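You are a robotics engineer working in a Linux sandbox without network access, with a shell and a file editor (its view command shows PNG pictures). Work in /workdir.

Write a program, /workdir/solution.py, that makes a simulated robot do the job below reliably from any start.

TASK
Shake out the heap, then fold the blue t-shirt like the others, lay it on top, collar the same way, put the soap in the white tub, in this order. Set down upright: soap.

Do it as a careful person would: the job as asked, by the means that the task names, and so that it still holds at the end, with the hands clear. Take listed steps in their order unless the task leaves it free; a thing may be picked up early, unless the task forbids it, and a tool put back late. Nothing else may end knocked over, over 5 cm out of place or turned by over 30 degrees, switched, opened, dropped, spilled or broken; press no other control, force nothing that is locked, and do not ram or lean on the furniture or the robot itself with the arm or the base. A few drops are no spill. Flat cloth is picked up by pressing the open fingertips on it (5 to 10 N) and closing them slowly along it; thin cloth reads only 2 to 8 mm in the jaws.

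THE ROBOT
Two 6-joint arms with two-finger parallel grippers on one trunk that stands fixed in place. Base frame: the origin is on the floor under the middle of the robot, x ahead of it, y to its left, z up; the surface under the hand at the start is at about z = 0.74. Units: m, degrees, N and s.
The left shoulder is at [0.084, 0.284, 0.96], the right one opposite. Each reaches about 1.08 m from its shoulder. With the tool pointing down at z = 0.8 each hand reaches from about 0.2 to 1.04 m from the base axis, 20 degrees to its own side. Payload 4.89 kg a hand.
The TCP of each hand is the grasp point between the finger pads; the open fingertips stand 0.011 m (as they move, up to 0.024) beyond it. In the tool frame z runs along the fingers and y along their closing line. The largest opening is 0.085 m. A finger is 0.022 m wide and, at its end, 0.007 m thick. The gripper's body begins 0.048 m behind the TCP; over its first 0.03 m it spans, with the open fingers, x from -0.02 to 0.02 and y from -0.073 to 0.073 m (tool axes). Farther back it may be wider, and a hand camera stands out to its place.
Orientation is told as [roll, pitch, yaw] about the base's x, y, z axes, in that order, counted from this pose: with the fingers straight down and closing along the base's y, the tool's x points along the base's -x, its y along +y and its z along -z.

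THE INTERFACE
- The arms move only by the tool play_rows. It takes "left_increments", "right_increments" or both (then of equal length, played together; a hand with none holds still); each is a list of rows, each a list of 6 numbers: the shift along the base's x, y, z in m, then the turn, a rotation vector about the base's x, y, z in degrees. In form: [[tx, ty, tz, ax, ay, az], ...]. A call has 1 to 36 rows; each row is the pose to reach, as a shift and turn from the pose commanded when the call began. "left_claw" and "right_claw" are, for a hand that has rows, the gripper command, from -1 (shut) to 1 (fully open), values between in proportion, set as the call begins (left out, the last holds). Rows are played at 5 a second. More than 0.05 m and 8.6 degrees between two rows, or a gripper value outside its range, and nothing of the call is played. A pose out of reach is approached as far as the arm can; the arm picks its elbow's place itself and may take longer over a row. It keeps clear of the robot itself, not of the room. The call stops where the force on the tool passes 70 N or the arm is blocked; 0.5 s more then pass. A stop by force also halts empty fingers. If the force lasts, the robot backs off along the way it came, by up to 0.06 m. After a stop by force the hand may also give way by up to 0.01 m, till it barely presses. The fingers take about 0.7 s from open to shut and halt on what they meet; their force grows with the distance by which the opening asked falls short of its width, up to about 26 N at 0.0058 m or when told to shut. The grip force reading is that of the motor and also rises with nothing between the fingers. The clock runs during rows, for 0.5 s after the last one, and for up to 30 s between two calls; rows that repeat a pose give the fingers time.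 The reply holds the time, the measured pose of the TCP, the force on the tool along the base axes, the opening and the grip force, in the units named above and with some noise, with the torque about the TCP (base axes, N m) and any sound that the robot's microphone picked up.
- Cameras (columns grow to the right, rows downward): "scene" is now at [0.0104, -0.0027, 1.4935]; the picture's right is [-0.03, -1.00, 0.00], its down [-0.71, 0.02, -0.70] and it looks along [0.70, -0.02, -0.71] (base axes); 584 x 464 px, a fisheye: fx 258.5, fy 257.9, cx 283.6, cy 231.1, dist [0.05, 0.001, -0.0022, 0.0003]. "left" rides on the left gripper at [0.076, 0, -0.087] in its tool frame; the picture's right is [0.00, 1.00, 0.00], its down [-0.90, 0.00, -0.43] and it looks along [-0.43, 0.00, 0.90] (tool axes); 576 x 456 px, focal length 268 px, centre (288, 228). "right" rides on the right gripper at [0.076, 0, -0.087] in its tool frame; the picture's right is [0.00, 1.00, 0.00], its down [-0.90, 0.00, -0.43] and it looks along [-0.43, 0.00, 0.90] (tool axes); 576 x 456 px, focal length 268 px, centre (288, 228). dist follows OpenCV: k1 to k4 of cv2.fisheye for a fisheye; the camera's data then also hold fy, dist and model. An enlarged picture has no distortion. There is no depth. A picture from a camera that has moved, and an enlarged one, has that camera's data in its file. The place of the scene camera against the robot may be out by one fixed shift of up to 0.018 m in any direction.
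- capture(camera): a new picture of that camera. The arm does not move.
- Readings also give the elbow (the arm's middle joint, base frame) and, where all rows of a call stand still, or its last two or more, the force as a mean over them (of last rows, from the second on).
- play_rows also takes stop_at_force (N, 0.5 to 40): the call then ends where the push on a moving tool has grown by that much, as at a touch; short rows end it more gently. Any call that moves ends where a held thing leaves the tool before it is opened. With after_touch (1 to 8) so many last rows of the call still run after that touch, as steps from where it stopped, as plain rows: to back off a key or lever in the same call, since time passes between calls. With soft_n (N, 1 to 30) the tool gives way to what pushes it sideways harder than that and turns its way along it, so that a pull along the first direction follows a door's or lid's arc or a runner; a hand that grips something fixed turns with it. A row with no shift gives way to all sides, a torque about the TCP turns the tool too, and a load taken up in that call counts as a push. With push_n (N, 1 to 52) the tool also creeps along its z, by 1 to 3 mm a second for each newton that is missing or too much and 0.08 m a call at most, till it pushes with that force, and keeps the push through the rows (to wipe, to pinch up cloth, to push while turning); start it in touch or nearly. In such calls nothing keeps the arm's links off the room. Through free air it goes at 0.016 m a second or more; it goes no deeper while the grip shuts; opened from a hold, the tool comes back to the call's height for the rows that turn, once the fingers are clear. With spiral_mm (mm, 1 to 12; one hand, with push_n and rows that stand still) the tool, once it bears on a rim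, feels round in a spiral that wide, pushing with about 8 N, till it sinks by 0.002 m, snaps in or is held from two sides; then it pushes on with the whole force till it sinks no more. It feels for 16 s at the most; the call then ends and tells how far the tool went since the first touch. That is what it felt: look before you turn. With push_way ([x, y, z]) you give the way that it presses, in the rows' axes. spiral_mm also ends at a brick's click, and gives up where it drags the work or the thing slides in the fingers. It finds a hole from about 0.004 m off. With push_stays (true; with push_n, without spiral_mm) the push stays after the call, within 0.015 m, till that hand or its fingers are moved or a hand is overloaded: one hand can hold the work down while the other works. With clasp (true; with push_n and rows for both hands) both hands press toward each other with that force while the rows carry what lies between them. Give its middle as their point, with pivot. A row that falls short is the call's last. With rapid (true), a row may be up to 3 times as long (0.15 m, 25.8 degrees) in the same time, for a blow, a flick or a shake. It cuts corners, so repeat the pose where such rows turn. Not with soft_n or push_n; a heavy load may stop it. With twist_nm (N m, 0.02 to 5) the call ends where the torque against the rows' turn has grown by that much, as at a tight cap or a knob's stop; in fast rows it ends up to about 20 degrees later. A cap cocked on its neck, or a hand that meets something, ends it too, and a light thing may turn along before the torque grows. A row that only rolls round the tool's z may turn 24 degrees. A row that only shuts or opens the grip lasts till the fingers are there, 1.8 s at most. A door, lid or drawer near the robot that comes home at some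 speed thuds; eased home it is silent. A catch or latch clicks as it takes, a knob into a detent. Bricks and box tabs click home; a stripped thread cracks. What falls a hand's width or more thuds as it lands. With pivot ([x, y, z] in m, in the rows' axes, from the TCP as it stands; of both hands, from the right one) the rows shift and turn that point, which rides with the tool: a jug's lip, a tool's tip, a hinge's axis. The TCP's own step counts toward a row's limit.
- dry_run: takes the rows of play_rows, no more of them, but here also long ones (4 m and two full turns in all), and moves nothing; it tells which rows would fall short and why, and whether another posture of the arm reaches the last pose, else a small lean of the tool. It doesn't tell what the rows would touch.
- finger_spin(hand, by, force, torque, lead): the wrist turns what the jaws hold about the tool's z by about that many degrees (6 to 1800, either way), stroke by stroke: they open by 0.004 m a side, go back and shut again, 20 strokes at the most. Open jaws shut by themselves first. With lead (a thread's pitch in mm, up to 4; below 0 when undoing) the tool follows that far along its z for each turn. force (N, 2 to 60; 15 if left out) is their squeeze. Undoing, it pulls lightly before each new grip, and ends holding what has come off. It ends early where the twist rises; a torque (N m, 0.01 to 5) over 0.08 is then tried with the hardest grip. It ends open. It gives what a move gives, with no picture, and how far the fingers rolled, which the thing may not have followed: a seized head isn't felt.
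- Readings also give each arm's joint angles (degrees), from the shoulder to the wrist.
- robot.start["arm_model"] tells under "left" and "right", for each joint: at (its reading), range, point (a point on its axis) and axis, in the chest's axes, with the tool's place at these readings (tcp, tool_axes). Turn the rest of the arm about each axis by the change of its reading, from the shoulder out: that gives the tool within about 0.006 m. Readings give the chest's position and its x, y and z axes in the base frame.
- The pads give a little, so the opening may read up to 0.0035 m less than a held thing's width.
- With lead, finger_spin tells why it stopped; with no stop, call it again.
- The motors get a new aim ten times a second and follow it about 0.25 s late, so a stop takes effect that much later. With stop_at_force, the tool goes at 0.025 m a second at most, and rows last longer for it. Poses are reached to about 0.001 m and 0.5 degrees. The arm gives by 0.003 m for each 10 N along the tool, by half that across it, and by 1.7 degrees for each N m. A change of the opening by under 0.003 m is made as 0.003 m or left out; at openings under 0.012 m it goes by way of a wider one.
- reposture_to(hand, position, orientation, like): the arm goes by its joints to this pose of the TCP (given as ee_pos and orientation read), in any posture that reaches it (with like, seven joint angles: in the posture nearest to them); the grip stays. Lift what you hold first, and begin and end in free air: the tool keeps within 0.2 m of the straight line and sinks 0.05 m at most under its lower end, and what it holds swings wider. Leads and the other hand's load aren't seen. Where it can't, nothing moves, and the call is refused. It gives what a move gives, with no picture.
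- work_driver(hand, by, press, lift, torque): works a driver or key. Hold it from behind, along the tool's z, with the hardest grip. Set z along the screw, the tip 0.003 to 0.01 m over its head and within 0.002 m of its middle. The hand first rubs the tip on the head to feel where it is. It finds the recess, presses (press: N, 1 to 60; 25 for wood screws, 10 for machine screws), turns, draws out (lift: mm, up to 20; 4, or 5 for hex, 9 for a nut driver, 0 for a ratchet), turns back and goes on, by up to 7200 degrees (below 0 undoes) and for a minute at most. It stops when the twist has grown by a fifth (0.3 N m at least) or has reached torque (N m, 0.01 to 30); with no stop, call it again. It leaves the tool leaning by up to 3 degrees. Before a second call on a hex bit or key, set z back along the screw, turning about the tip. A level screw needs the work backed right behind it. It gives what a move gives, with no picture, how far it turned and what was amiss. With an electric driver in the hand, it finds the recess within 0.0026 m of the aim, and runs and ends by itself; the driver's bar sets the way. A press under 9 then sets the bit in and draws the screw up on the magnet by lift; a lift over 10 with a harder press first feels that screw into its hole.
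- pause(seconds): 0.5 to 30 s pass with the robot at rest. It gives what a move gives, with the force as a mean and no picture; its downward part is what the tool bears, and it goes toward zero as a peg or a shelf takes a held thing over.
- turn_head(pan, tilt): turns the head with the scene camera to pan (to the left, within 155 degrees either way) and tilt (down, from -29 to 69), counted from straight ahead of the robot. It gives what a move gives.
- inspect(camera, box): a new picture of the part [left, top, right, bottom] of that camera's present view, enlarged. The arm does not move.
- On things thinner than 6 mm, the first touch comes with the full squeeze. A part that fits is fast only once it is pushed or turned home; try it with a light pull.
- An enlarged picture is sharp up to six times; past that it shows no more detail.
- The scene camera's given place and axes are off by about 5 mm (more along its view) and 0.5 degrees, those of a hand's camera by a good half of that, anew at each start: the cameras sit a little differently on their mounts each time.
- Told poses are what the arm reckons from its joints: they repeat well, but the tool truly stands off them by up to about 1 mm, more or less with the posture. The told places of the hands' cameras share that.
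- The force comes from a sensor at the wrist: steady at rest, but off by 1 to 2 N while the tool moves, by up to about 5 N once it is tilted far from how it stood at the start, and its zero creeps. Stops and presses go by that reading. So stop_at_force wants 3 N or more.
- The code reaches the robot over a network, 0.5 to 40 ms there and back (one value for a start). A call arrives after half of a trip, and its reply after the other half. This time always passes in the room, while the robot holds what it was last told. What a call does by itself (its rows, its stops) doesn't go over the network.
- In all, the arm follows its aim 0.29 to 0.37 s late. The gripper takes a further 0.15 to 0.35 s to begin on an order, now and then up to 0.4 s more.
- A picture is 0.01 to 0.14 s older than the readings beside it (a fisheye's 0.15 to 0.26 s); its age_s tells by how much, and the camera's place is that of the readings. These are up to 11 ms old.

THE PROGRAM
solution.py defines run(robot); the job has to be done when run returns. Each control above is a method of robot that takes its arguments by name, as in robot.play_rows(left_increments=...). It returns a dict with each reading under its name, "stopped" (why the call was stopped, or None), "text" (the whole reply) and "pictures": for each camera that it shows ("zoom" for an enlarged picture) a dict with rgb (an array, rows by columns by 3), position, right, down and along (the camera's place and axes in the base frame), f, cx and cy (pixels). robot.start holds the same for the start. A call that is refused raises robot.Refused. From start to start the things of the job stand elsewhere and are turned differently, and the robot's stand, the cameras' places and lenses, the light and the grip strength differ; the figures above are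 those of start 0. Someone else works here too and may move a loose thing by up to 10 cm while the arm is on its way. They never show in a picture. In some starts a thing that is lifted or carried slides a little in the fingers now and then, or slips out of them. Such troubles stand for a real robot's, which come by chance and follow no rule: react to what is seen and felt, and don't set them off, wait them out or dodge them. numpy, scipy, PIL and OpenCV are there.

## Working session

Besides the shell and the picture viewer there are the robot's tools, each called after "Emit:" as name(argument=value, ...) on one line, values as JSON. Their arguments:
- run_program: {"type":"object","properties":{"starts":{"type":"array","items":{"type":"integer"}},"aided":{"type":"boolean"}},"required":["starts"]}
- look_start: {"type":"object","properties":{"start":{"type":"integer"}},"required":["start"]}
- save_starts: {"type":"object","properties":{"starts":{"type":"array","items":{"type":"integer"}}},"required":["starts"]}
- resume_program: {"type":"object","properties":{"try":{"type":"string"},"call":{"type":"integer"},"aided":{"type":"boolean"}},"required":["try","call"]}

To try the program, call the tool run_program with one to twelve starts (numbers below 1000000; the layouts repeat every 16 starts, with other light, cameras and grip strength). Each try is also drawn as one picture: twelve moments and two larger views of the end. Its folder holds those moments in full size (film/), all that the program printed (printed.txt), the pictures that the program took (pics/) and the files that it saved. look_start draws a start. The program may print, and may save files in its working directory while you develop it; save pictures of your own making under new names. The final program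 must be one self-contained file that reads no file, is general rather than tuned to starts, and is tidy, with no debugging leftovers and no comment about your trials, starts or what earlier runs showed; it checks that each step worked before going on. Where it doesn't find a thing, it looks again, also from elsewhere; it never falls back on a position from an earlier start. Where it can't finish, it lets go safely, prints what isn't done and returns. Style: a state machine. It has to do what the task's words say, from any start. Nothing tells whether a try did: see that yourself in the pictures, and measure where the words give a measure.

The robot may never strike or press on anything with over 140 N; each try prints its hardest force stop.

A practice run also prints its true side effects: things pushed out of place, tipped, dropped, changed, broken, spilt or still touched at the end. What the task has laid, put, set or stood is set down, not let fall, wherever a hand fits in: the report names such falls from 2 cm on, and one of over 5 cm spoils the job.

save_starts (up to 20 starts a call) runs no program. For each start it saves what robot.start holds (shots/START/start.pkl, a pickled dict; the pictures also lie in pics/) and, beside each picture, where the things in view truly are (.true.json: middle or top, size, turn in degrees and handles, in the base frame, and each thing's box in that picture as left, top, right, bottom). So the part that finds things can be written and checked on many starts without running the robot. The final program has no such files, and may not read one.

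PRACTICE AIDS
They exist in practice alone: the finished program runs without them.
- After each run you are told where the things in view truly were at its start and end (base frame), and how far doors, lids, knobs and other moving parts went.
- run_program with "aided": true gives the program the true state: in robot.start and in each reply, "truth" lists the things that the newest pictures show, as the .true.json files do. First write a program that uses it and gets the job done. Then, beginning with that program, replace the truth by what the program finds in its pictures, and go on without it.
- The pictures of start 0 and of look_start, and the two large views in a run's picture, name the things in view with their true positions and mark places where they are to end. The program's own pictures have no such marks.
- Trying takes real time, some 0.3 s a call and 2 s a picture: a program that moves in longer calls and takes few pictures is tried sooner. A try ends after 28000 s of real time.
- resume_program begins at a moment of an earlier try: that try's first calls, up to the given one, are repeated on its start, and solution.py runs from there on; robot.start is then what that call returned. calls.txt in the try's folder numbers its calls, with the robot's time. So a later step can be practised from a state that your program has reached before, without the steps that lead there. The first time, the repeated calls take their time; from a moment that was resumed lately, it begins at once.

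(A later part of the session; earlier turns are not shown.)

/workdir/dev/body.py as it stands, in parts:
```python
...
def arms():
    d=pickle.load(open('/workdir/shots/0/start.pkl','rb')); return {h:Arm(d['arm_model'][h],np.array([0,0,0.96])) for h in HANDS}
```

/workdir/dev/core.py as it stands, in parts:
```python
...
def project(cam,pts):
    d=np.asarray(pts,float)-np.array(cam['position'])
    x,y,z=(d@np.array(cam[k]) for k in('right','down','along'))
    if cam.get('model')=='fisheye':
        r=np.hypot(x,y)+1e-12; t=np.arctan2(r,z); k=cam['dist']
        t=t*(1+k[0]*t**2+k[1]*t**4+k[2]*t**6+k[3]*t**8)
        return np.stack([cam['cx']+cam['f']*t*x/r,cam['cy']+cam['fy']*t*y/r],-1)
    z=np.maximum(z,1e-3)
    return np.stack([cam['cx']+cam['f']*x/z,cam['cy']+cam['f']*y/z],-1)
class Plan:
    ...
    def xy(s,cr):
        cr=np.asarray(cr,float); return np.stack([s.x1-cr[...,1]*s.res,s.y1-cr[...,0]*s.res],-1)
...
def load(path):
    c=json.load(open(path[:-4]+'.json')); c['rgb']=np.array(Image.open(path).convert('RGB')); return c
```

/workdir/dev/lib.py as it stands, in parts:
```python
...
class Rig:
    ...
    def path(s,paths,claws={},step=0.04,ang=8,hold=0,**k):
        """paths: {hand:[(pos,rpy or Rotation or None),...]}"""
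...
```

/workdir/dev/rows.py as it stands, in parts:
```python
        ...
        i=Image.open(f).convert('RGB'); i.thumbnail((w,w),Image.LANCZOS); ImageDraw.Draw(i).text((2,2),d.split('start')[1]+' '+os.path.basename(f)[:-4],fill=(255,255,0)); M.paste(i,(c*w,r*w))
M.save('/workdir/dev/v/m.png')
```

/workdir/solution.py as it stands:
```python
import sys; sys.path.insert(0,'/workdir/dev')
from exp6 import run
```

```bash
mkdir -p /workdir/dev/parts && cd /workdir/dev/parts && cat > 10_geometry.py <<'E'
"""Shake out the blue t-shirt, fold it, lay it on the pile and put the soap in the white tub.

Places are in the base frame (m, degrees); a height is counted from the table top.
A hand's pose is [x, y, height, yaw, lean x, lean y]: where its shut fingertips are,
its turn about the fingers, and how far and which way the fingers point off plumb.
"""
from dataclasses import dataclass, replace
from itertools import product

import cv2
import numpy as np
from scipy.ndimage import gaussian_filter1d, map_coordinates
from scipy.optimize import least_squares

HANDS = ("left", "right")
SIDE = {"left": 1, "right": -1}
OTHER = {"left": "right", "right": "left"}
TABLE_Z = 0.74
TABLE_DEPTH = 0.7
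UP = np.array([0.0, 0.0, 1.0])
AHEAD = np.array([1.0, 0.0])

TIP = 0.024                                   # shut fingertips beyond the TCP
WIDE = 0.085                                  # largest opening
EMPTY = 0.0009                                # shut jaws that read less hold nothing
OUTWARD_YAW = {"left": -90, "right": 90}      # jaws closing along x, camera outward
MIDDLE_YAW = {"left": -16, "right": 35}       # middle of the wrist's range
ARM_GAP = 0.14                                # least room between the two arms' axes


class Trouble(Exception):
    """A step did not go as planned."""


# ---------------------------------------------------------------- geometry

def length(v):
    return np.linalg.norm(v, axis=-1)


def unit(v):
    v = np.asarray(v, float)
    return v / (length(v)[..., None] + 1e-12)


def perp(v):
    """The vector turned a quarter turn to the left."""
    return np.stack([-v[..., 1], v[..., 0]], -1)


def heading(degrees):
    return np.stack([np.cos(np.radians(degrees)), np.sin(np.radians(degrees))], -1)


def angle_of(v):
    return np.degrees(np.arctan2(v[..., 1], v[..., 0]))


def wrap(degrees, period=360):
    return (degrees + period / 2) % period - period / 2


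def at(xy, height):
    return np.array([xy[0], xy[1], TABLE_Z + height])


def spin(x, y, z):
    """The matrix of a rotation vector in degrees."""
    return cv2.Rodrigues(np.radians([x, y, z], dtype=float))[0]


def spin_vector(matrix):
    return np.degrees(cv2.Rodrigues(matrix)[0].ravel())


def pose(xy, height, yaw, lean=(0, 0)):
    return np.array([xy[0], xy[1], height, yaw, lean[0], lean[1]], float)


def raised(p, height):
    return pose(p, height, p[3], p[4:])


def rotation(p):
    return spin(p[5], -p[4], 0) @ spin(0, 0, p[3])


def tool(p):
    """The TCP and the rotation of a pose."""
    turn = rotation(p)
    return at(p, p[2]) + TIP * turn[:, 2], turn


def hand_points(p, opening):
    """Outermost points of the fingers, the gripper, its camera and the wrist, as x, y, height."""
    slabs = [(-0.011, 0.011, opening / 2 + 0.007, 0.013 * (opening / WIDE) ** 2.3),
             (-0.018, 0.018, opening / 4 + 0.045, 0.055),
             (-0.02, 0.02, 0.073, 0.075),
             (-0.1, 0.04, 0.028, 0.095),
             (-0.1, 0.04, 0.04, 0.135),
             (-0.055, 0.055, 0.055, 0.21)]
    points = [(x, y, z) for back, front, half, z in slabs for x in (back, front) for y in (-half, 0, half)]
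    return p[:3] + np.array(points) @ rotation(p).T


@dataclass
class Box:
    """An upright box on the table; its length runs along its yaw."""
    size: tuple
    foot: float = 0.0
    centre: np.ndarray = None
    yaw: float = 0.0

    @property
    def top(self):
        return self.foot + self.size[2]

    @property
    def axes(self):
        return heading(np.array([self.yaw, self.yaw + 90]))

    def corners(self):
        signs = np.array([(1, 1), (-1, 1), (-1, -1), (1, -1)])
        return self.centre + signs * self.size[:2] / 2 @ self.axes

    def distance(self, points):
        """How far each of the points (x, y, height) is outside; below zero inside."""
        flat = np.abs((points[:, :2] - self.centre) @ self.axes.T) - np.array(self.size[:2]) / 2
        out = np.c_[flat, points[:, 2] - self.top]
        return length(np.maximum(out, 0)) + np.minimum(out.max(1), 0)


TRAY = Box((0.30, 0.26, 0.012))
PILE = Box((0.244, 0.215, 0.012), foot=0.03)
TUB = Box((0.30, 0.23, 0.075))
SOAP = Box((0.09, 0.03, 0.056), foot=0.004)


E
cat > 20_body.py <<'E'
# ---------------------------------------------------------------- the robot

class Arm:
    """Reach and outline of one arm, from the robot's own model."""

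    def __init__(self, model, chest):
        joints = np.array(model["point"]) + chest
        axis = unit(model["axis"][1])
        fingers = np.array(model["tool_axes"][2])
        hand = np.array(model["tcp"]) + chest - joints[5]
        self.base = joints[0]
        self.upper, self.fore = (length(v - (v @ axis) * axis)
                                 for v in (joints[3] - joints[1], joints[4] - joints[3]))
        self.offset = (joints[5] - joints[0]) @ axis
        self.hand = hand @ fingers
        self.link = length(hand - self.hand * fingers)

    def wrist(self, p):
        """The forearm's end, the two wrist bends and the TCP, seen from the shoulder."""
        tcp, turn = tool(p)
        x, y, z = turn[:, 2]
        outer = tcp + self.hand * turn[:, 2] - self.base
        pan = np.arctan2(outer[1], outer[0]) - np.arcsin(np.clip(self.offset / np.hypot(*outer[:2]), -1, 1))
        s, c = np.sin(pan), np.cos(pan)
        inner = outer - self.link * unit([c * z, s * z, -c * x - s * y])
        normal = np.array([-s, c, 0])
        return inner - (inner @ normal) * normal, inner, outer, tcp - self.base

    def slack(self, p):
        """How much reach is left at this pose."""
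        return self.upper + self.fore - length(self.wrist(p)[0])

    def fit(self, p):
        """The same fingertip place, with the fingers leaning outward as far as the reach asks."""
        step = np.r_[0, 0, 0, 0, 2 * unit(p[:2] - self.base[:2])]
        slack = self.slack(p)
        while slack < 0.01 and length(p[4:]) < 62:
            better = self.slack(p + step)
            if better <= slack:
                break
            p, slack = p + step, better
        return p

    def bones(self, p):
        """Points along the middle of the links."""
        wrist = self.wrist(p)
        way = unit(wrist[0])
        span = min(length(wrist[0]), self.upper + self.fore - 1e-4)
        along = (self.upper ** 2 - self.fore ** 2 + span ** 2) / (2 * span)
        elbow = along * way + np.sqrt(self.upper ** 2 - along ** 2) * unit(UP - way * way[2])
        aside = 1.3 * (wrist[1] - wrist[0])
        knots = np.array([aside, elbow + aside, elbow, *wrist]) + self.base
        return np.concatenate([np.linspace(a, b, n) for a, b, n in zip(knots, knots[1:], (14, 5, 16, 6, 5, 10))])


class Body:
    """Moves the hands through poses and takes pictures."""

    def __init__(self, robot):
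        self.robot = robot
        self.now = dict(robot.start)
        chest = np.array(robot.start["chest position"])
        self.arms = {h: Arm(robot.start["arm_model"][h], chest) for h in HANDS}

    def call(self, name, **arguments):
        try:
            reply = getattr(self.robot, name)(**arguments)
        except self.robot.Refused as refusal:
            raise Trouble(f"{name} was refused: {refusal}") from None
        self.now.update(reply)
        return reply

    def opening(self, hand):
        return self.now[hand + "_opening"]

    def pose(self, hand):
        roll, pitch, yaw = self.now[hand + "_orientation"]
        turn = spin(0, 0, yaw) @ spin(0, pitch, 0) @ spin(roll, 0, 0)
        fingers = -turn[:, 2]
        lean = unit(fingers[:2]) * np.degrees(np.arccos(np.clip(-fingers[2], -1, 1)))
        yaw = angle_of((spin(-lean[1], lean[0], 0) @ turn)[:2, 0])
        tip = self.now[hand + "_ee_pos"] + TIP * fingers
        return pose(tip, tip[2] - TABLE_Z, MIDDLE_YAW[hand] + wrap(yaw - MIDDLE_YAW[hand]), lean)

    def gap(self, poses):
        """The room between the arms; a hand without a pose stays where it is."""
        a, b = (self.arms[h].bones(poses[h] if h in poses else self.pose(h)) for h in HANDS)
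        return length(a[:, None] - b).min()

    def rows(self, paths, speed):
        """The poses of the hands, five a second, through the waypoints of their paths."""
        def between(a, b, pace):
            step = b - a
            far = (length(step[:, :3]) + TIP * np.radians(length(step[:, 4:]))).max()
            count = max(far / (0.199 * pace), length(step[:, 3:]).max() / (33 * max(pace, 0.25)), 0.5)
            return np.linspace(a, b, int(np.ceil(count)) + 1)[1:]

        count = max(map(len, paths.values()))
        keys = np.stack([[self.pose(h), *path, *path[-1:] * (count - len(path))] for h, path in paths.items()], 1)
        rows = [keys[0]]
        for a, b, pace in zip(keys, keys[1:], np.broadcast_to(speed, count)):
            for row in between(a, b, pace):
                fitted = np.array([self.arms[h].fit(p) for h, p in zip(paths, row)])
                rows.extend(between(rows[-1], fitted, 0.25 if pace <= 0.25 else 0.75))
        return np.array(rows)

    def move(self, paths, speed=0.25, opening=None, rest=0, **options):
        """Plays the hands' paths together. Returns whether the touch that was asked for ended them."""
        rows = self.rows(paths, speed)
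        rows = np.concatenate([rows, *[rows[-1:]] * rest])
        if np.max(speed) > 0.25:
            options["rapid"] = True
        for first in range(0, len(rows) - 1, 36):
            arguments = dict(options)
            for k, hand in enumerate(paths):
                origin, turn = tool(rows[first, k])
                arguments[hand + "_increments"] = [np.r_[p - origin, spin_vector(r @ turn.T)].tolist()
                                                   for p, r in map(tool, rows[first + 1:first + 37, k])]
                if first == 0 and opening is not None:
                    arguments[hand + "_claw"] = 2 * opening / WIDE - 1
            reply = self.call("play_rows", **arguments)
            if reply["stopped"] and "stop_at_force" in options and "arm" not in reply["stopped"]:
                return True
            if reply["stopped"] or any("out of reach" in key for key in reply):
                raise Trouble(f"a move ended early: {reply['stopped'] or 'out of reach'}")
        return False

    def stay(self, hands, rows=1, opening=None, **options):
        """Holds the hands in place, to work the jaws or to press."""
        for hand in hands:
            options[hand + "_increments"] = [[0.0] * 6] * rows
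            if opening is not None:
                options[hand + "_claw"] = 2 * opening / WIDE - 1
        self.call("play_rows", **options)

    def capture(self, camera):
        return self.call("capture", camera=camera)["pictures"][camera]

    def enlarge(self, camera, picture, centre, half):
        """A close picture of the stretch of table around a place, framed in a plain one."""
        corners = [at(centre + np.multiply(half, signs), h) for signs in product((-1, 1), repeat=2) for h in (0, 0.06)]
        pixels = project(picture, np.array(corners))
        limit = np.array(picture["rgb"].shape[1::-1])
        low = np.clip(pixels.min(0), 0, limit - 40)
        high = np.clip(pixels.max(0), low + 40, limit)
        return self.call("inspect", camera=camera, box=[int(v) for v in (*low, *high)])["pictures"]["zoom"]


E
cat > 30_sight.py <<'E'
# ---------------------------------------------------------------- seeing

def project(picture, points):
    """The pixels at which points of the base frame appear."""
    offset = points - np.array(picture["position"])
    x, y, z = (offset @ np.array(picture[axis]) for axis in ("right", "down", "along"))
    if picture.get("model") == "fisheye":
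        radius = np.hypot(x, y) + 1e-12
        angle = np.arctan2(radius, z)
        scale = angle * np.polyval([*picture["dist"][::-1], 1], angle ** 2) / radius
    else:
        scale = 1 / np.maximum(z, 1e-3)
    return np.stack([picture["cx"] + picture["f"] * scale * x,
                     picture["cy"] + picture.get("fy", picture["f"]) * scale * y], -1)


def opened(mask, size):
    return cv2.morphologyEx(mask.astype(np.uint8), cv2.MORPH_OPEN, np.ones((size, size), np.uint8))


def area_of(outline):
    """Signed: positive for an outline that runs anticlockwise."""
    return (perp(outline) * np.roll(outline, -1, 0)).sum() / 2


class View:
    """A picture redrawn as a plan of a stretch of the table, with its colours sorted."""

    def __init__(self, picture, centre, half, height=0.004, grain=0.0015):
        self.eye = np.array(picture["position"]) - at((0, 0), 0)
        self.corner, self.height, self.grain = np.add(centre, half), height, grain
        rows, columns = np.indices(np.round(2 * np.array(half) / grain).astype(int))
        self.xy = self.corner - grain * np.stack([rows, columns], -1)
        pixels = project(picture, np.dstack([self.xy, np.full(rows.shape, TABLE_Z + height)])).astype(np.float32)
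        self.rgb = cv2.remap(picture["rgb"], pixels, None, cv2.INTER_LINEAR)
        self.seen = ((pixels > 1) & (pixels < np.array(picture["rgb"].shape[1::-1]) - 2)).all(-1)
        r, g, b = cv2.split(np.log(cv2.GaussianBlur(self.rgb.astype(np.float32), (0, 0), 0.8) + 4))
        self.light, red, yellow = g, r - g, g - b
        lit = self.seen & (np.maximum(r, b) > np.log(28))
        woody = lit & (red > -0.03) & (red < 0.4) & (yellow > 0.17) & (yellow < 0.75)
        wood_red, wood_yellow, wood_light = (np.median(c[woody]) if woody.any() else 0 for c in (red, yellow, g))
        cool = lit & (red + yellow < -0.3)
        bright = lit & (g > wood_light - 0.9)
        self.blue = cool & (yellow < 0.25 * (red + yellow))
        self.teal = cool & ~self.blue
        self.red = lit & (red > 0.47) & (yellow < 0.55 * red)
        self.yellow = lit & (yellow > wood_yellow + 0.22) & (red < 0.55 * yellow) & (red > -0.15)
        self.lemon = self.yellow & (red < wood_red + 0.02)
        self.white = bright & (np.abs(red - 0.02) < 0.13) & (yellow > -0.1) & (yellow < 0.55 * wood_yellow)
        self.wood = woody & (yellow > 0.6 * wood_yellow) & (red > 0.3 * wood_red - 0.03)

    def cells(self, xy):
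        """Row and column of places."""
        return (self.corner - xy) / self.grain

    def sample(self, layer, xy):
        return map_coordinates(layer.astype(np.float32), np.moveaxis(self.cells(xy), -1, 0), order=1)

    def inside(self, outline):
        mask = np.zeros(self.seen.shape, np.uint8)
        cv2.fillPoly(mask, [np.round(self.cells(outline)[:, ::-1]).astype(np.int32)], 1)
        return mask > 0

    def blobs(self, mask, least):
        """The outlines of the patches of at least that area, anticlockwise, the largest first."""
        contours, _ = cv2.findContours(opened(mask, 2 if self.grain > 0.002 else 3), cv2.RETR_EXTERNAL,
                                       cv2.CHAIN_APPROX_NONE)
        outlines = [self.corner - self.grain * c[:, 0, ::-1] for c in contours if len(c) > 8]
        outlines = [o if area_of(o) > 0 else o[::-1] for o in outlines]
        return sorted((o for o in outlines if area_of(o) >= least), key=area_of, reverse=True)

    def shadow(self, xy, height):
        """Where places at that height show in this plan."""
        return self.eye[:2] + (xy - self.eye[:2]) * (self.eye[2] - self.height) / (self.eye[2] - height)

    def fit_box(self, outline, model, taper=0.0):
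        """The box whose silhouette fits the outline best, and the misfit."""
        ways = heading(np.arange(0, 360, 10.0)).T
        extent = (outline @ ways).max(0)

        def misfit(v):
            box = replace(model, centre=v[:2], yaw=v[2])
            top = box.corners()
            foot = top + taper * unit(box.centre - top)
            return (np.r_[self.shadow(top, box.top), self.shadow(foot, box.foot)] @ ways).max(0) - extent

        middle = (outline.min(0) + outline.max(0)) / 2
        guess = 2 * middle - self.shadow(middle, (model.foot + model.top) / 2)
        start = min((np.r_[guess, yaw] for yaw in range(-90, 90, 10)), key=lambda v: misfit(v).std())
        fit = least_squares(misfit, start, loss="soft_l1", f_scale=0.003, x_scale=[0.01, 0.01, 5])
        return replace(model, centre=fit.x[:2], yaw=wrap(fit.x[2], 180)), np.sqrt(np.mean(fit.fun ** 2))

    def best_box(self, outlines, model, tolerance, taper=0.0):
        fits = [self.fit_box(o, model, taper) for o in outlines[:4]]
        box, misfit = min(fits, key=lambda f: f[1], default=(None, np.inf))
        return box if misfit < tolerance else None

    def find_tray(self):
        """The teal rim may show in pieces, so it is taken together around the red top of the pile."""
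        rim = np.concatenate([np.empty((0, 2)), *self.blobs(self.teal, 0.0005)])
        parts = [rim[length(rim - top.mean(0)) < 0.23] for top in self.blobs(self.red, 0.02)]
        return self.best_box([p for p in parts if len(p)], TRAY, 0.025)

    def find_tub(self):
        return self.best_box(self.blobs(self.white, 0.03), TUB, 0.02, taper=0.02)

    def soap_outlines(self):
        cloth = np.zeros_like(self.seen)
        for outline in self.blobs(self.blue, 0.01)[:1]:
            cloth = self.inside(outline)
        merged = cv2.morphologyEx((self.lemon & ~cloth).astype(np.uint8), cv2.MORPH_CLOSE, np.ones((3, 3), np.uint8))
        return self.blobs(merged, 0.0014)

    def find_soap(self, tolerance=0.006):
        return self.best_box(self.soap_outlines(), SOAP, tolerance)

    def find_table_edge(self, beyond):
        """The x of the table's near edge: where the wood ends, short of a place known to be on it."""
        wood = self.wood.astype(np.float32)
        bare = (self.seen & ~self.wood & ~self.blue & ~self.teal & ~self.red).astype(np.float32)
        band = max(2, round(0.015 / self.grain))
        score = [(wood[k - band:k].mean(0) * bare[k:k + band].mean(0)).mean() for k in range(band, len(wood) - band)]
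        x = self.xy[band:len(wood) - band, 0, 0] + self.grain / 2
        score = np.where(x < beyond, score, 0)
        return x[score.argmax()] if score.max() > 0.15 else None


E
cat > /workdir/dev/build.py <<'E'
import sys,glob
# build.py [final] : parts -> dev/sol.py ; solution.py = sol (+ dev tail unless final)
src=''.join(open(f).read() for f in sorted(glob.glob('/workdir/dev/parts/[1-9]*.py'))).rstrip()+'\n'
open('/workdir/dev/sol.py','w').write(src)
if 'final' in sys.argv: open('/workdir/solution.py','w').write(src)
else:
    tail=open('/workdir/dev/tail.py').read()
    for a in sys.argv[1:]: tail+='\n'+open(f'/workdir/dev/{a}.py').read()
    open('/workdir/solution.py','w').write(src+'\n\n'+tail)
E
cd /workdir; touch dev/tail.py; python3 dev/build.py; cat > dev/t_layout.py <<'E'
import sys; sys.path.insert(0,'/workdir/dev')
from sol import *
from core import load
import json,pickle,time
from PIL import Image
print([k for k in pickle.load(open('/workdir/shots/0/start.pkl','rb'))])
def err(b,t,off=0):
    if t is None: return 'x' if b is None else 'FALSE?'
    if b is None: return 'NONE'
    return '%3.0f,%3.0f,%3.0f'%(*(1000*(b.centre-t['centre'][:2])),wrap(b.yaw-t['yaw']-off,180))
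for n in range(36):
    out=[]
    for c in('scene','left','right'):
        cam=load(f'/workdir/shots/{n}/pics/000_{c}.png'); T=json.load(open(f'/workdir/shots/{n}/pics/000_{c}.true.json')); T={t['name']:t for t in (T if isinstance(T,list) else T['things'])}
        t0=time.time(); v=View(cam,(0.72,0.0),(0.45,0.8),grain=0.003) if c=='scene' else View(cam,(0.66,cam['position'][1]),(0.42,0.45),grain=0.002)
        out+=[c[0].upper()]
        if c!='right': out+=['tray',err(v.find_tray(),T.get('t-shirt tray'),90),'soap',err(v.find_soap(0.01 if c=='scene' else 0.006),T.get('soap'))]
        if c!='left': out+=['tub',err(v.find_tub(),T.get('white tub'))]
        if c!='scene': e=v.find_table_edge(0.6); out+=['E %.3f'%e if e else 'E -']
    print(n,*out,'%.2f'%(time.time()-t0))
E
python3 dev/t_layout.py
```

```text
['stopped', 'text', 'time_s', 'left_ee_pos', 'left_orientation', 'left_wrist_force', 'left_wrist_torque', 'left_opening', 'left_grip_force', 'left_joint angles', 'left_elbow', 'right_ee_pos', 'right_orientation', 'right_wrist_force', 'right_wrist_torque', 'right_opening', 'right_grip_force', 'right_joint angles', 'right_elbow', 'chest position', 'chest axes', 'head pan, tilt', 'pictures', 'arm_model']
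0 S tray NONE soap  18, 18,  0 tub   3,  9, -1 L tray NONE soap   2,  0, -1 E - R tub   5,-17,  4 E - 0.05
1 S tray NONE soap  25, 29,  0 tub NONE L tray  -0,  3, -1 soap NONE E - R tub NONE E - 0.04
2 S tray NONE soap  29, 10,  2 tub NONE L tray NONE soap NONE E 0.437 R tub NONE E 0.447 0.20
3 S tray NONE soap  18, 34, -1 tub  -2, 19, -1 L tray  -1,  0,  1 soap   1, -1,  0 E - R tub NONE E 0.495 0.19
4 S tray x soap   6, -4,  4 tub -13, -6,  1 L tray FALSE? soap NONE E 0.479 R tub NONE E 0.501 0.19
5 S tray NONE soap  15, 17,  6 tub NONE L tray   1, -1,  1 soap   5,  0,  0 E - R tub NONE E 0.443 0.16
6 S tray NONE soap NONE tub   7, -0, -1 L tray NONE soap NONE E 0.391 R tub NONE E 0.393 0.18
7 S tray NONE soap  30, 20,  0 tub NONE L tray NONE soap NONE E 0.339 R tub NONE E - 0.09
8 S tray NONE soap  22,  7,  1 tub  10, -5,  1 L tray  -2,  1, -1 soap  -2,  0,  0 E - R tub   1, -1, -0 E - 0.05
9 S tray NONE soap  -4, -7, -1 tub NONE L tray  -4,  1,  2 soap  -4,  2,  0 E 0.447 R tub   2, -5, -0 E 0.449 0.07
10 S tray NONE soap   6, 19,  1 tub NONE L tray   3, -2, -2 soap   2, -2, -0 E - R tub NONE E 0.399 0.18
11 S tray NONE soap  29,  3,  1 tub NONE L tray   1, -4,  2 soap NONE E - R tub NONE E - 0.05
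12 S tray NONE soap NONE tub NONE L tray  -4, -0,  1 soap  -1,  2,  3 E 0.497 R tub NONE E 0.497 0.19
13 S tray NONE soap NONE tub NONE L tray NONE soap NONE E 0.435 R tub NONE E 0.447 0.20
14 S tray NONE soap NONE tub  -4,  6,  0 L tray -10, -8,  2 soap  -6, -7,  1 E 0.489 R tub  -2, -1,  1 E - 0.05
15 S tray x soap NONE tub  -1, -5, -0 L tray FALSE? soap  -1, -2,  0 E 0.493 R tub -24,-19, -7 E 0.493 0.05
16 S tray NONE soap NONE tub  -5, -5, -1 L tray NONE soap NONE E 0.343 R tub NONE E - 0.05
17 S tray   4, 10, -2 soap NONE tub NONE L tray  -2,  1, -1 soap NONE E - R tub NONE E - 0.04
18 S tray NONE soap NONE tub NONE L tray   1,  1,  1 soap   3,  0, -1 E 0.451 R tub NONE E 0.447 0.23
19 S tray NONE soap NONE tub  17, -1, -2 L tray  -6,  2,  2 soap NONE E 0.493 R tub NONE E 0.493 0.05
20 S tray NONE soap NONE tub  -8, -7,  1 L tray  -3, -2,  1 soap NONE E - R tub NONE E 0.499 0.05
21 S tray NONE soap NONE tub NONE L tray   0,  0,  1 soap NONE E 0.451 R tub NONE E - 0.04
22 S tray NONE soap NONE tub NONE L tray NONE soap  -3,  2,  0 E - R tub NONE E - 0.06
23 S tray NONE soap NONE tub  -3,  0,  0 L tray  15, -1, -2 soap NONE E - R tub NONE E - 0.05
24 S tray   4, 13,  1 soap  26, 17, -1 tub  12,  2,  0 L tray   0, -0, -1 soap   4, -2, -1 E - R tub NONE E - 0.05
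25 S tray NONE soap  15, -6,  3 tub NONE L tray  14,  4,  3 soap   5,  6, -1 E - R tub NONE E 0.445 0.19
26 S tray NONE soap NONE tub NONE L tray  -2, -1, -3 soap NONE E 0.399 R tub NONE E - 0.05
27 S tray NONE soap NONE tub NONE L tray  -0,  1,  2 soap NONE E 0.343 R tub NONE E - 0.05
28 S tray NONE soap NONE tub NONE L tray  -2, -2,  1 soap NONE E 0.495 R tub NONE E 0.499 0.04
29 S tray NONE soap NONE tub NONE L tray NONE soap NONE E 0.439 R tub NONE E 0.443 0.18
30 S tray x soap NONE tub   6, 10, -0 L tray x soap NONE E 0.485 R tub NONE E 0.493 0.29
31 S tray NONE soap NONE tub NONE L tray  -7, -1, -2 soap  -4,  6, -0 E 0.497 R tub NONE E 0.499 0.05
32 S tray NONE soap NONE tub   1,-10, -0 L tray  15, -4, -2 soap NONE E - R tub NONE E - 0.05
33 S tray -12, -5, -3 soap  -3, -2, -3 tub NONE L tray   1, -2, -1 soap   2, -2, -1 E - R tub NONE E - 0.05
34 S tray   9,  5,  1 soap NONE tub NONE L tray  -1, -1,  0 soap NONE E 0.449 R tub   3,-14,  5 E 0.451 0.05
35 S tray NONE soap  40, 34, -1 tub  17,  6, -1 L tray  -4, -8,  2 soap  -7, -6, -0 E 0.497 R tub NONE E 0.499 0.05
```

```bash
cd /workdir; cat > dev/viz.py <<'E'
import sys; sys.path.insert(0,'/workdir/dev')
from sol import *
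from core import load
import json,pickle,time,glob
from PIL import Image,ImageDraw
def masks(v):
    m=np.zeros(v.rgb.shape,np.uint8)
    for k,c in(('wood',(90,60,20)),('white',(255,255,255)),('blue',(0,0,255)),('teal',(0,200,200)),('red',(255,0,0)),('yellow',(255,140,0)),('lemon',(255,255,0))): m[getattr(v,k)]=c
    return m
def sheet(ims,cols,out='/workdir/dev/v/m.png'):
    h=max(i.shape[0] for i in ims); w=max(i.shape[1] for i in ims); M=np.zeros((h*-(-len(ims)//cols),w*cols,3),np.uint8)
    for k,i in enumerate(ims): M[k//cols*h:k//cols*h+i.shape[0],k%cols*w:k%cols*w+i.shape[1]]=i
    Image.fromarray(M).save(out)
def px(v,xy): return np.round(v.cells(np.array(xy))[...,::-1]).astype(np.int32)
def text(im,s,y=14,c=(255,255,0)): cv2.putText(im,s,(3,y),cv2.FONT_HERSHEY_SIMPLEX,0.45,c,1,cv2.LINE_AA)
E
cat > /tmp/a.py <<'E'
import sys; sys.path.insert(0,'/workdir/dev')
from viz import *
ims=[]
for n in(1,2,5,7,10,13,18,22):
    v=View(load(f'/workdir/shots/{n}/pics/000_scene.png'),(0.72,0.0),(0.45,0.8),grain=0.0035); ims+=[v.rgb,masks(v)]
sheet(ims,4)
E
python3 /tmp/a.py
```

```text
(no output)
```

View /workdir/dev/v/m.png

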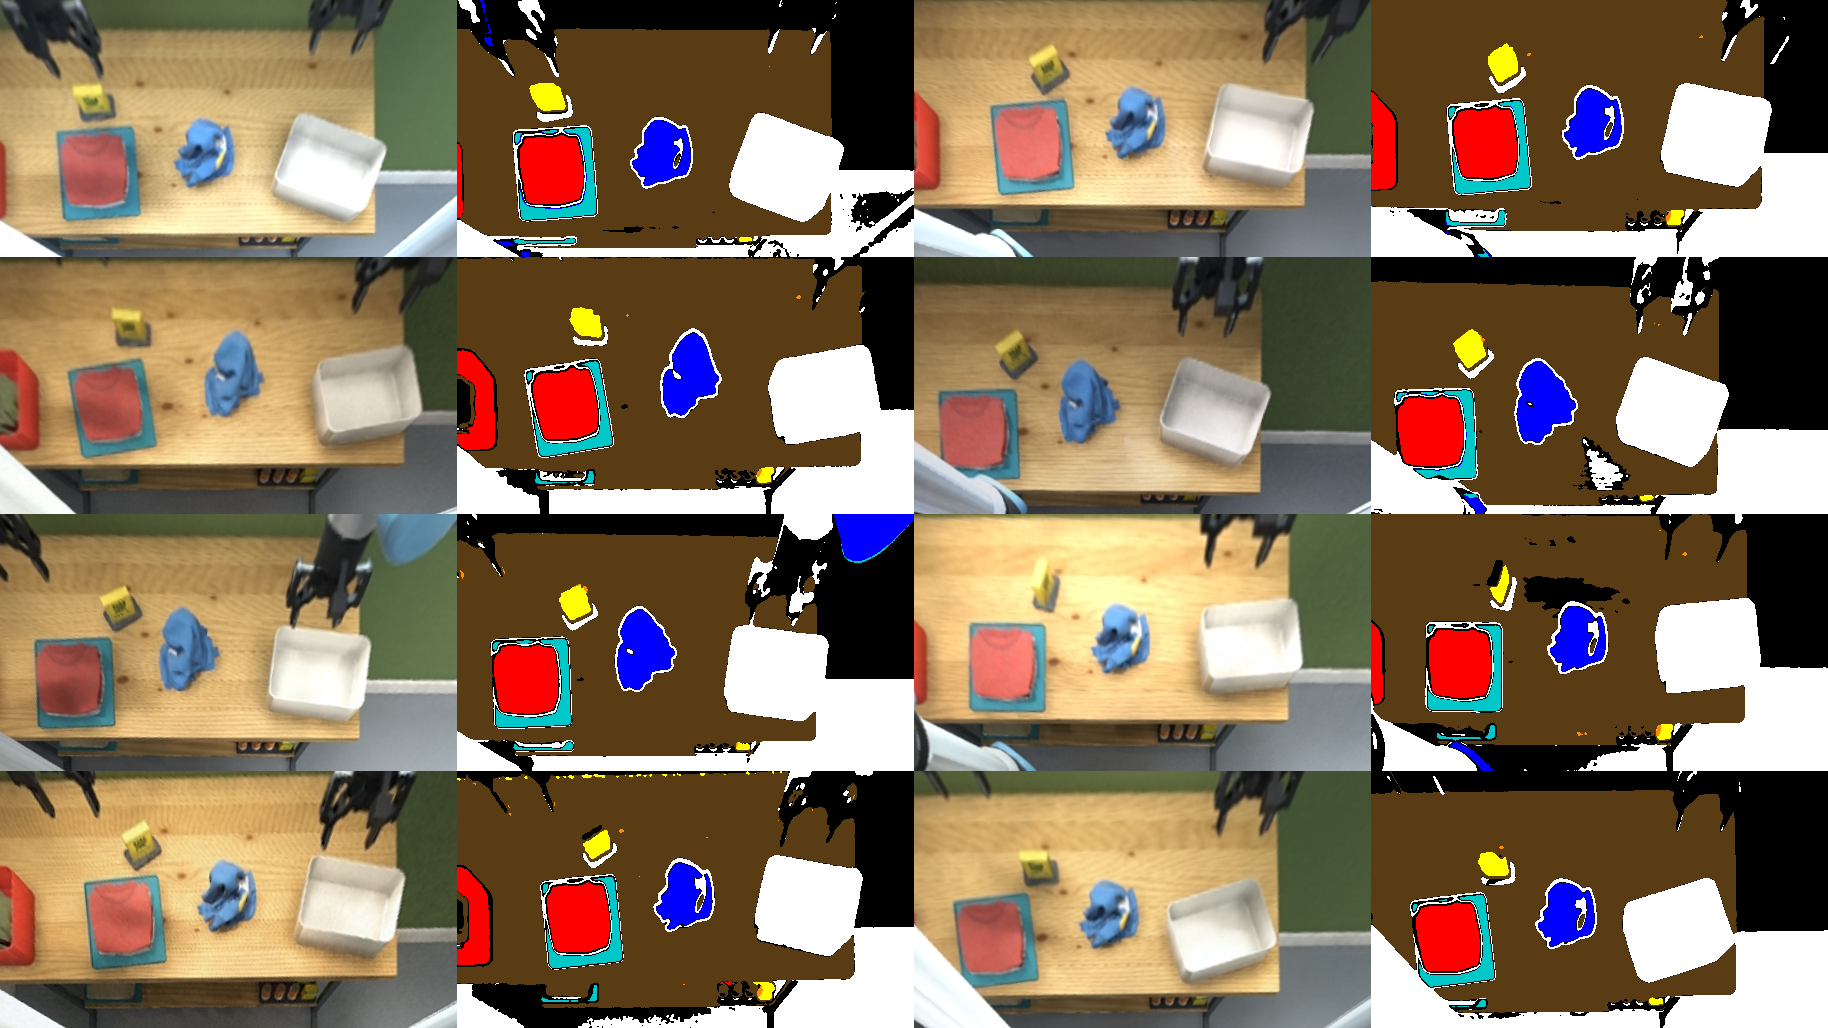

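```bash
cd /workdir/dev/parts && python3 - <<'E'
s=open('30_sight.py').read()
a=s.index("        self.yellow = lit"); b=s.index("        self.white =")
s=s[:a]+"        self.yellow = lit & (yellow - red > wood_yellow - wood_red + 0.17) & (red > -0.06)\n"+s[b:]
s=s.replace("self.wood = woody & (yellow > 0.6 * wood_yellow) & (red > 0.3 * wood_red - 0.03)","self.wood = woody & (yellow > 0.55 * wood_yellow) & ~self.yellow")
a=s.index("    def fit_box"); b=s.index("    def find_table_edge")
s=s[:a]+'''    def beside(self, mask, outline):
        """Which points of an outline have that colour close by."""
        reach = 2 * round(0.012 / self.grain) + 1
        return self.sample(cv2.dilate(opened(mask, 2), np.ones((reach, reach), np.uint8)), outline) > 0.5

    def fit_box(self, edge, model, taper=0.0):
        """The box whose silhouette passes best through the edge points, and the misfit."""
        ways = heading(np.arange(0, 360, 6.0)).T
        reach = edge[::max(1, len(edge) // 120)] @ ways

        def misfit(v):
            box = replace(model, centre=v[:2], yaw=v[2])
            top = box.corners()
            foot = top + taper * unit(box.centre - top)
            silhouette = np.r_[self.shadow(top, box.top), self.shadow(foot, box.foot)]
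            return (reach - (silhouette @ ways).max(0)).max(1)

        middle = (edge.min(0) + edge.max(0)) / 2
        guess = 2 * middle - self.shadow(middle, (model.foot + model.top) / 2)
        starts = sorted((np.r_[guess, yaw] for yaw in range(-90, 90, 15)), key=lambda v: np.abs(misfit(v)).mean())
        fit = min((least_squares(misfit, v, loss="soft_l1", f_scale=0.002, x_scale=[0.01, 0.01, 5], max_nfev=25)
                   for v in starts[:3]), key=lambda f: f.cost)
        return replace(model, centre=fit.x[:2], yaw=wrap(fit.x[2], 180)), np.abs(fit.fun).mean()

    def best_box(self, edges, model, tolerance, taper=0.0):
        enough = 0.9 * sum(model.size[:2]) / self.grain
        fits = [self.fit_box(edge, model, taper) for edge in edges[:4] if len(edge) > enough]
        box, misfit = min(fits, key=lambda f: f[1], default=(None, np.inf))
        return box if misfit < tolerance else None

    def find_pile(self):
        """The red top shirt, known by the teal tray around it."""
        tops = [top for top in self.blobs(self.red, 0.03)
                if self.beside(self.teal, top + 0.008 * unit(top - top.mean(0))).mean() > 0.25]
        return self.best_box(tops, PILE, 0.012)

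    def find_tub(self):
        wood = np.concatenate([np.empty((0, 2)), *self.blobs(self.wood, 0.02)])
        if not len(wood):
            return None
        table = self.inside(cv2.convexHull(wood.astype(np.float32))[:, 0])
        outlines = self.blobs(opened(self.white & table, round(0.02 / self.grain)), 0.035)
        return self.best_box([o[self.beside(self.wood, o)] for o in outlines], TUB, 0.009, taper=0.02)

    def soap_outlines(self, beyond):
        """Yellow patches of the soap's size on the table and off the shirt, whose print is yellow too."""
        mask = self.yellow & (self.xy[..., 0] > beyond)
        for outline in self.blobs(self.blue, 0.01)[:1]:
            mask &= ~self.inside(outline)
        size = 2 * round(0.003 / self.grain) + 1
        mask = cv2.morphologyEx(mask.astype(np.uint8), cv2.MORPH_CLOSE, np.ones((size, size), np.uint8))
        return [o for o in self.blobs(mask, 0.0016) if area_of(o) < 0.016]

    def find_soap(self, beyond, tolerance=0.003):
        return self.best_box(self.soap_outlines(beyond), SOAP, tolerance)

'''+s[b:]
open('30_sight.py','w').write(s)
s=open('../t_layout.py').read()
s=s.replace("'tray',err(v.find_tray(),T.get('t-shirt tray'),90)","'pile',err(v.find_pile(),T.get('folded red t-shirt'),90)").replace("v.find_soap(0.01 if c=='scene' else 0.006)","v.find_soap(0.55,0.008 if c=='scene' else 0.003)")
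open('../t_layout.py','w').write(s)
s=open('../viz.py').read().replace(",('lemon',(255,255,0))","").replace("(255,140,0)","(255,255,0)"); open('../viz.py','w').write(s)
E
cd /workdir; python3 dev/build.py; python3 dev/t_layout.py | tail -36
```

```text
0 S pile NONE soap  16, 18,  2 tub   5,  8,  0 L pile NONE soap   2,  1, -1 E - R tub  -2, -4,  0 E - 0.07
1 S pile NONE soap  24, 30, -0 tub  11,  6, -1 L pile NONE soap NONE E - R tub -24, 41,-88 E - 0.06
2 S pile NONE soap  28, 10,  2 tub  10,  0, -3 L pile NONE soap NONE E 0.435 R tub  -9, -4, -0 E 0.447 0.06
3 S pile NONE soap  18, 35,  0 tub  -1, 21, -1 L pile NONE soap   1, -1, -1 E - R tub  -7,  6,  1 E 0.495 0.05
4 S pile x soap   7, -4, -1 tub -12, -8,  0 L pile x soap NONE E 0.479 R tub  -3, -2, -4 E 0.501 0.04
5 S pile NONE soap  16, 19,  1 tub   2,  3, -1 L pile NONE soap   5, -0, -0 E - R tub  -5,  0,  2 E 0.443 0.06
6 S pile NONE soap NONE tub   8,  1, -1 L pile NONE soap NONE E 0.389 R tub  -6, -1,  1 E 0.393 0.07
7 S pile NONE soap  29, 21,  2 tub   7,  3, -1 L pile NONE soap NONE E 0.339 R tub  -4, -0,  1 E - 0.06
8 S pile NONE soap  21,  8,  4 tub  12, -4,  1 L pile NONE soap  -1,  1,  2 E - R tub  -1, -2, -2 E - 0.06
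9 S pile NONE soap  -7, -5,-11 tub -23, -4, -0 L pile NONE soap  -3,  3, -5 E 0.447 R tub  -0, -7,  2 E 0.449 0.06
10 S pile NONE soap   6, 19,  2 tub -10, 10, -2 L pile NONE soap   3, -3,  5 E - R tub  -3, -4, -0 E 0.399 0.06
11 S pile NONE soap  28,  3,  4 tub   8, -9, -0 L pile NONE soap NONE E - R tub  -6, -1,  2 E - 0.07
12 S pile NONE soap NONE tub  24,  0,  1 L pile NONE soap   1,  1, -1 E 0.497 R tub  -3, -6, -1 E 0.497 0.05
13 S pile NONE soap  23, 11,  6 tub   3,  9, -1 L pile NONE soap NONE E 0.435 R tub  -6,  2, -7 E 0.447 0.07
14 S pile NONE soap  -0, 13, -0 tub  -3,  5, -1 L pile NONE soap NONE E 0.489 R tub  -2, -4,  1 E - 0.06
15 S pile NONE soap   2, -0, -1 tub  -3, -4,  1 L pile NONE soap  -0, -1, -3 E 0.493 R tub  -5, -4,  4 E 0.493 0.07
16 S pile NONE soap   0, -1,  5 tub  -3, -6,  0 L pile NONE soap  10, -1,  5 E 0.343 R tub  -0, -1, -0 E - 0.06
17 S pile NONE soap 303,302, -3 tub   2, -0, -1 L pile NONE soap NONE E - R tub -29, 36, 90 E - 0.06
18 S pile NONE soap   1,-14, -7 tub  14,-18, -1 L pile NONE soap   4,  0,  5 E 0.451 R tub  -6, -6, -0 E 0.447 0.07
19 S pile NONE soap  22, 15,  6 tub  18,  6,  1 L pile NONE soap  -1,  4,  0 E 0.493 R tub  -4, -0,  0 E 0.493 0.07
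20 S pile NONE soap -11, -5, -5 tub  -7, -8,  0 L pile NONE soap  -4, -1,  1 E - R tub  -9, -2, -4 E 0.497 0.07
21 S pile NONE soap  11, 15, -0 tub   1,  9, -1 L pile NONE soap NONE E 0.449 R tub NONE E - 0.06
22 S pile NONE soap   0,  5, -1 tub  -4, -7,  3 L pile NONE soap  -1,  1,  0 E - R tub  -9, -9,  1 E - 0.06
23 S pile NONE soap  -0, -5, 29 tub  -0, -1,  1 L pile NONE soap   1, -2,  5 E - R tub  -2, -8,  1 E - 0.06
24 S pile NONE soap  25, 17, -1 tub  14,  6, -4 L pile NONE soap   4, -2, -4 E - R tub  -5, -1, -2 E - 0.07
25 S pile NONE soap  16, -4, -0 tub   7,-15,  0 L pile NONE soap   5,  6,  1 E - R tub  -4, -2,  3 E 0.445 0.06
26 S pile NONE soap  26,  6, -1 tub   7,  1, -1 L pile NONE soap  -1,  1,  5 E 0.399 R tub  -1, -3,  1 E - 0.07
27 S pile NONE soap   6,  4,  1 tub  -8,  1, -1 L pile NONE soap   7, -4,  1 E 0.343 R tub  -8, -8,  0 E - 0.06
28 S pile NONE soap   3,  7, -7 tub -10,  9, -2 L pile NONE soap   3,  1, -1 E 0.495 R tub  -6, -6,  0 E 0.499 0.06
29 S pile NONE soap  16, 13,  6 tub   6,  4,  2 L pile NONE soap NONE E 0.437 R tub NONE E 0.443 0.07
30 S pile x soap  20, 12, -0 tub   7, 11, -1 L pile x soap   4, -6, -6 E 0.465 R tub -10,  2,  2 E 0.493 0.06
31 S pile NONE soap -10,  3, -0 tub -10,  6,  1 L pile NONE soap  -3,  5,  3 E 0.497 R tub  -5, -5,  0 E 0.499 0.06
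32 S pile NONE soap   5,-16, -1 tub   4,-11, -0 L pile NONE soap   5, -5, -1 E - R tub  -8, -3, -0 E - 0.11
33 S pile NONE soap  -4, -1, -4 tub  -8,-15, -1 L pile NONE soap   3, -2, -3 E - R tub -26, 39,-81 E - 0.07
34 S pile NONE soap  10,  2,-13 tub  11, -2, -3 L pile NONE soap   2, -1, -1 E 0.449 R tub  -7,  0, -1 E 0.451 0.06
35 S pile NONE soap  39, 35,  3 tub  18, 14, -2 L pile NONE soap  -7, -5,  6 E 0.497 R tub  -2, -2,  1 E 0.497 0.06
```

```bash
cd /workdir; cat > /tmp/a.py <<'E'
import sys; sys.path.insert(0,'/workdir/dev')
from viz import *
ims=[]
for n in(1,3,5,9,10,18,24,26):
    cam=load(f'/workdir/shots/{n}/pics/000_left.png'); T={t['name']:t for t in json.load(open(f'/workdir/shots/{n}/pics/000_left.true.json'))}
    c=np.array(T['folded red t-shirt']['centre'][:2]); v=View(cam,c+[0.07,-0.03],(0.28,0.24),grain=0.0011); im=v.rgb.copy()
    tops=v.blobs(v.red,0.03); print(n,[(round(area_of(t),3),v.beside(v.teal,t+0.008*unit(t-t.mean(0))).mean().round(2),v.fit_box(t,PILE)[1].round(4),np.round(cv2.minAreaRect(t.astype(np.float32))[1],3)) for t in tops])
    for t in tops:
        b=v.fit_box(t,PILE)[0]; cv2.polylines(im,[px(v,v.shadow(b.corners(),b.top))],True,(255,255,255),1)
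    for o in v.soap_outlines(0.55):
        b,m=v.fit_box(o,SOAP); print('  soap',m); cv2.polylines(im,[px(v,v.shadow(b.corners(),h)) for h in(b.top,b.foot)],True,(0,0,255),1); cv2.polylines(im,[px(v,o)],True,(255,0,255),1)
    ims+=[im]
sheet(ims,4)
E
python3 /tmp/a.py
```

```text
Traceback (most recent call last):
  File "/tmp/a.py", line 5, in <module>
    cam=load(f'/workdir/shots/{n}/pics/000_left.png'); T={t['name']:t for t in json.load(open(f'/workdir/shots/{n}/pics/000_left.true.json'))}
                                                          ~^^^^^^^^
TypeError: string indices must be integers, not 'str'
```

View /workdir/dev/v/m.png

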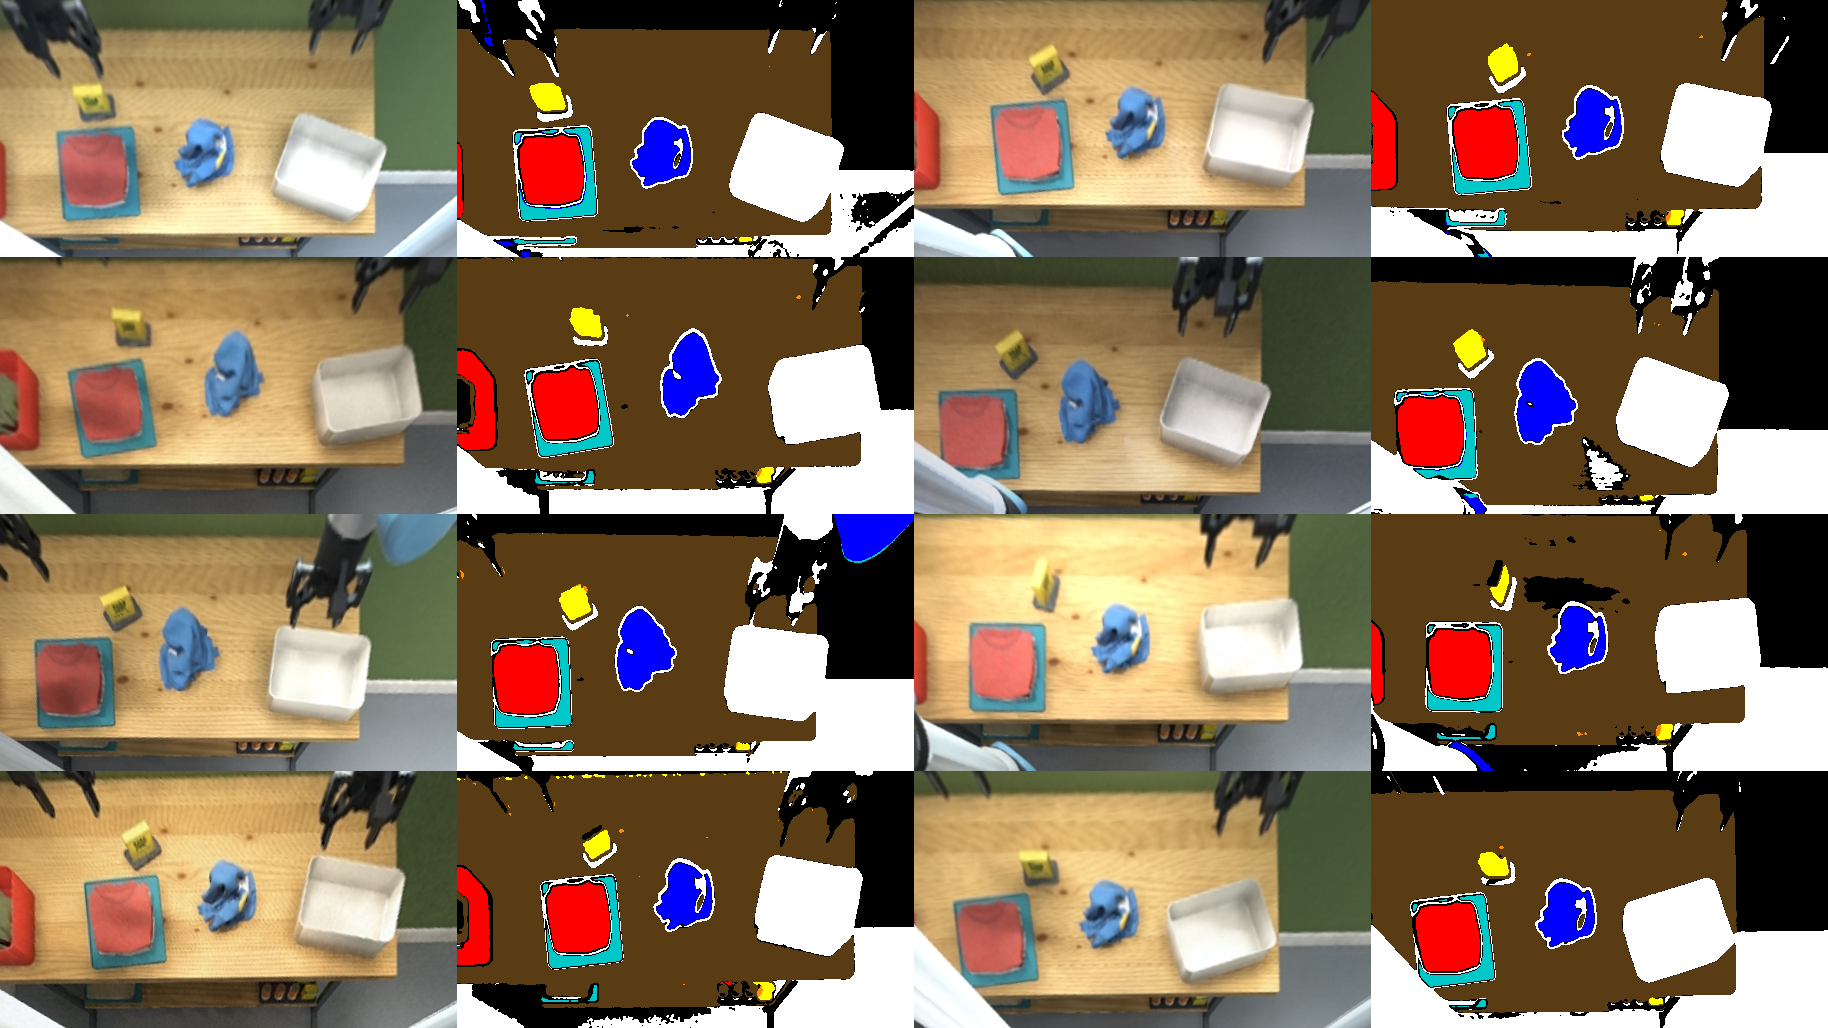

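```bash
cd /workdir; sed -i "s/.true.json'))}/.true.json'))['things']}/" /tmp/a.py; rm dev/v/m.png; python3 /tmp/a.py
```

```text
1 [(np.float64(0.053), np.float64(1.0), np.float64(0.0131), array([0.254, 0.228]))]
  soap 0.003117586674374766
3 [(np.float64(0.053), np.float64(1.0), np.float64(0.0129), array([0.227, 0.253]))]
  soap 0.0017030339835013885
5 [(np.float64(0.052), np.float64(1.0), np.float64(0.0116), array([0.252, 0.225]))]
  soap 0.0007726039521053166
9 [(np.float64(0.052), np.float64(0.99), np.float64(0.0141), array([0.227, 0.251]))]
  soap 0.0016670818234462048
10 [(np.float64(0.053), np.float64(1.0), np.float64(0.0122), array([0.254, 0.227]))]
  soap 0.001327798478783776
18 [(np.float64(0.051), np.float64(1.0), np.float64(0.0133), array([0.25 , 0.223]))]
  soap 0.0014614971265628498
24 [(np.float64(0.053), np.float64(1.0), np.float64(0.0118), array([0.228, 0.254]))]
  soap 0.0011970532327918524
26 [(np.float64(0.05), np.float64(1.0), np.float64(0.0146), array([0.248, 0.223]))]
  soap 0.0016586741689440514
```

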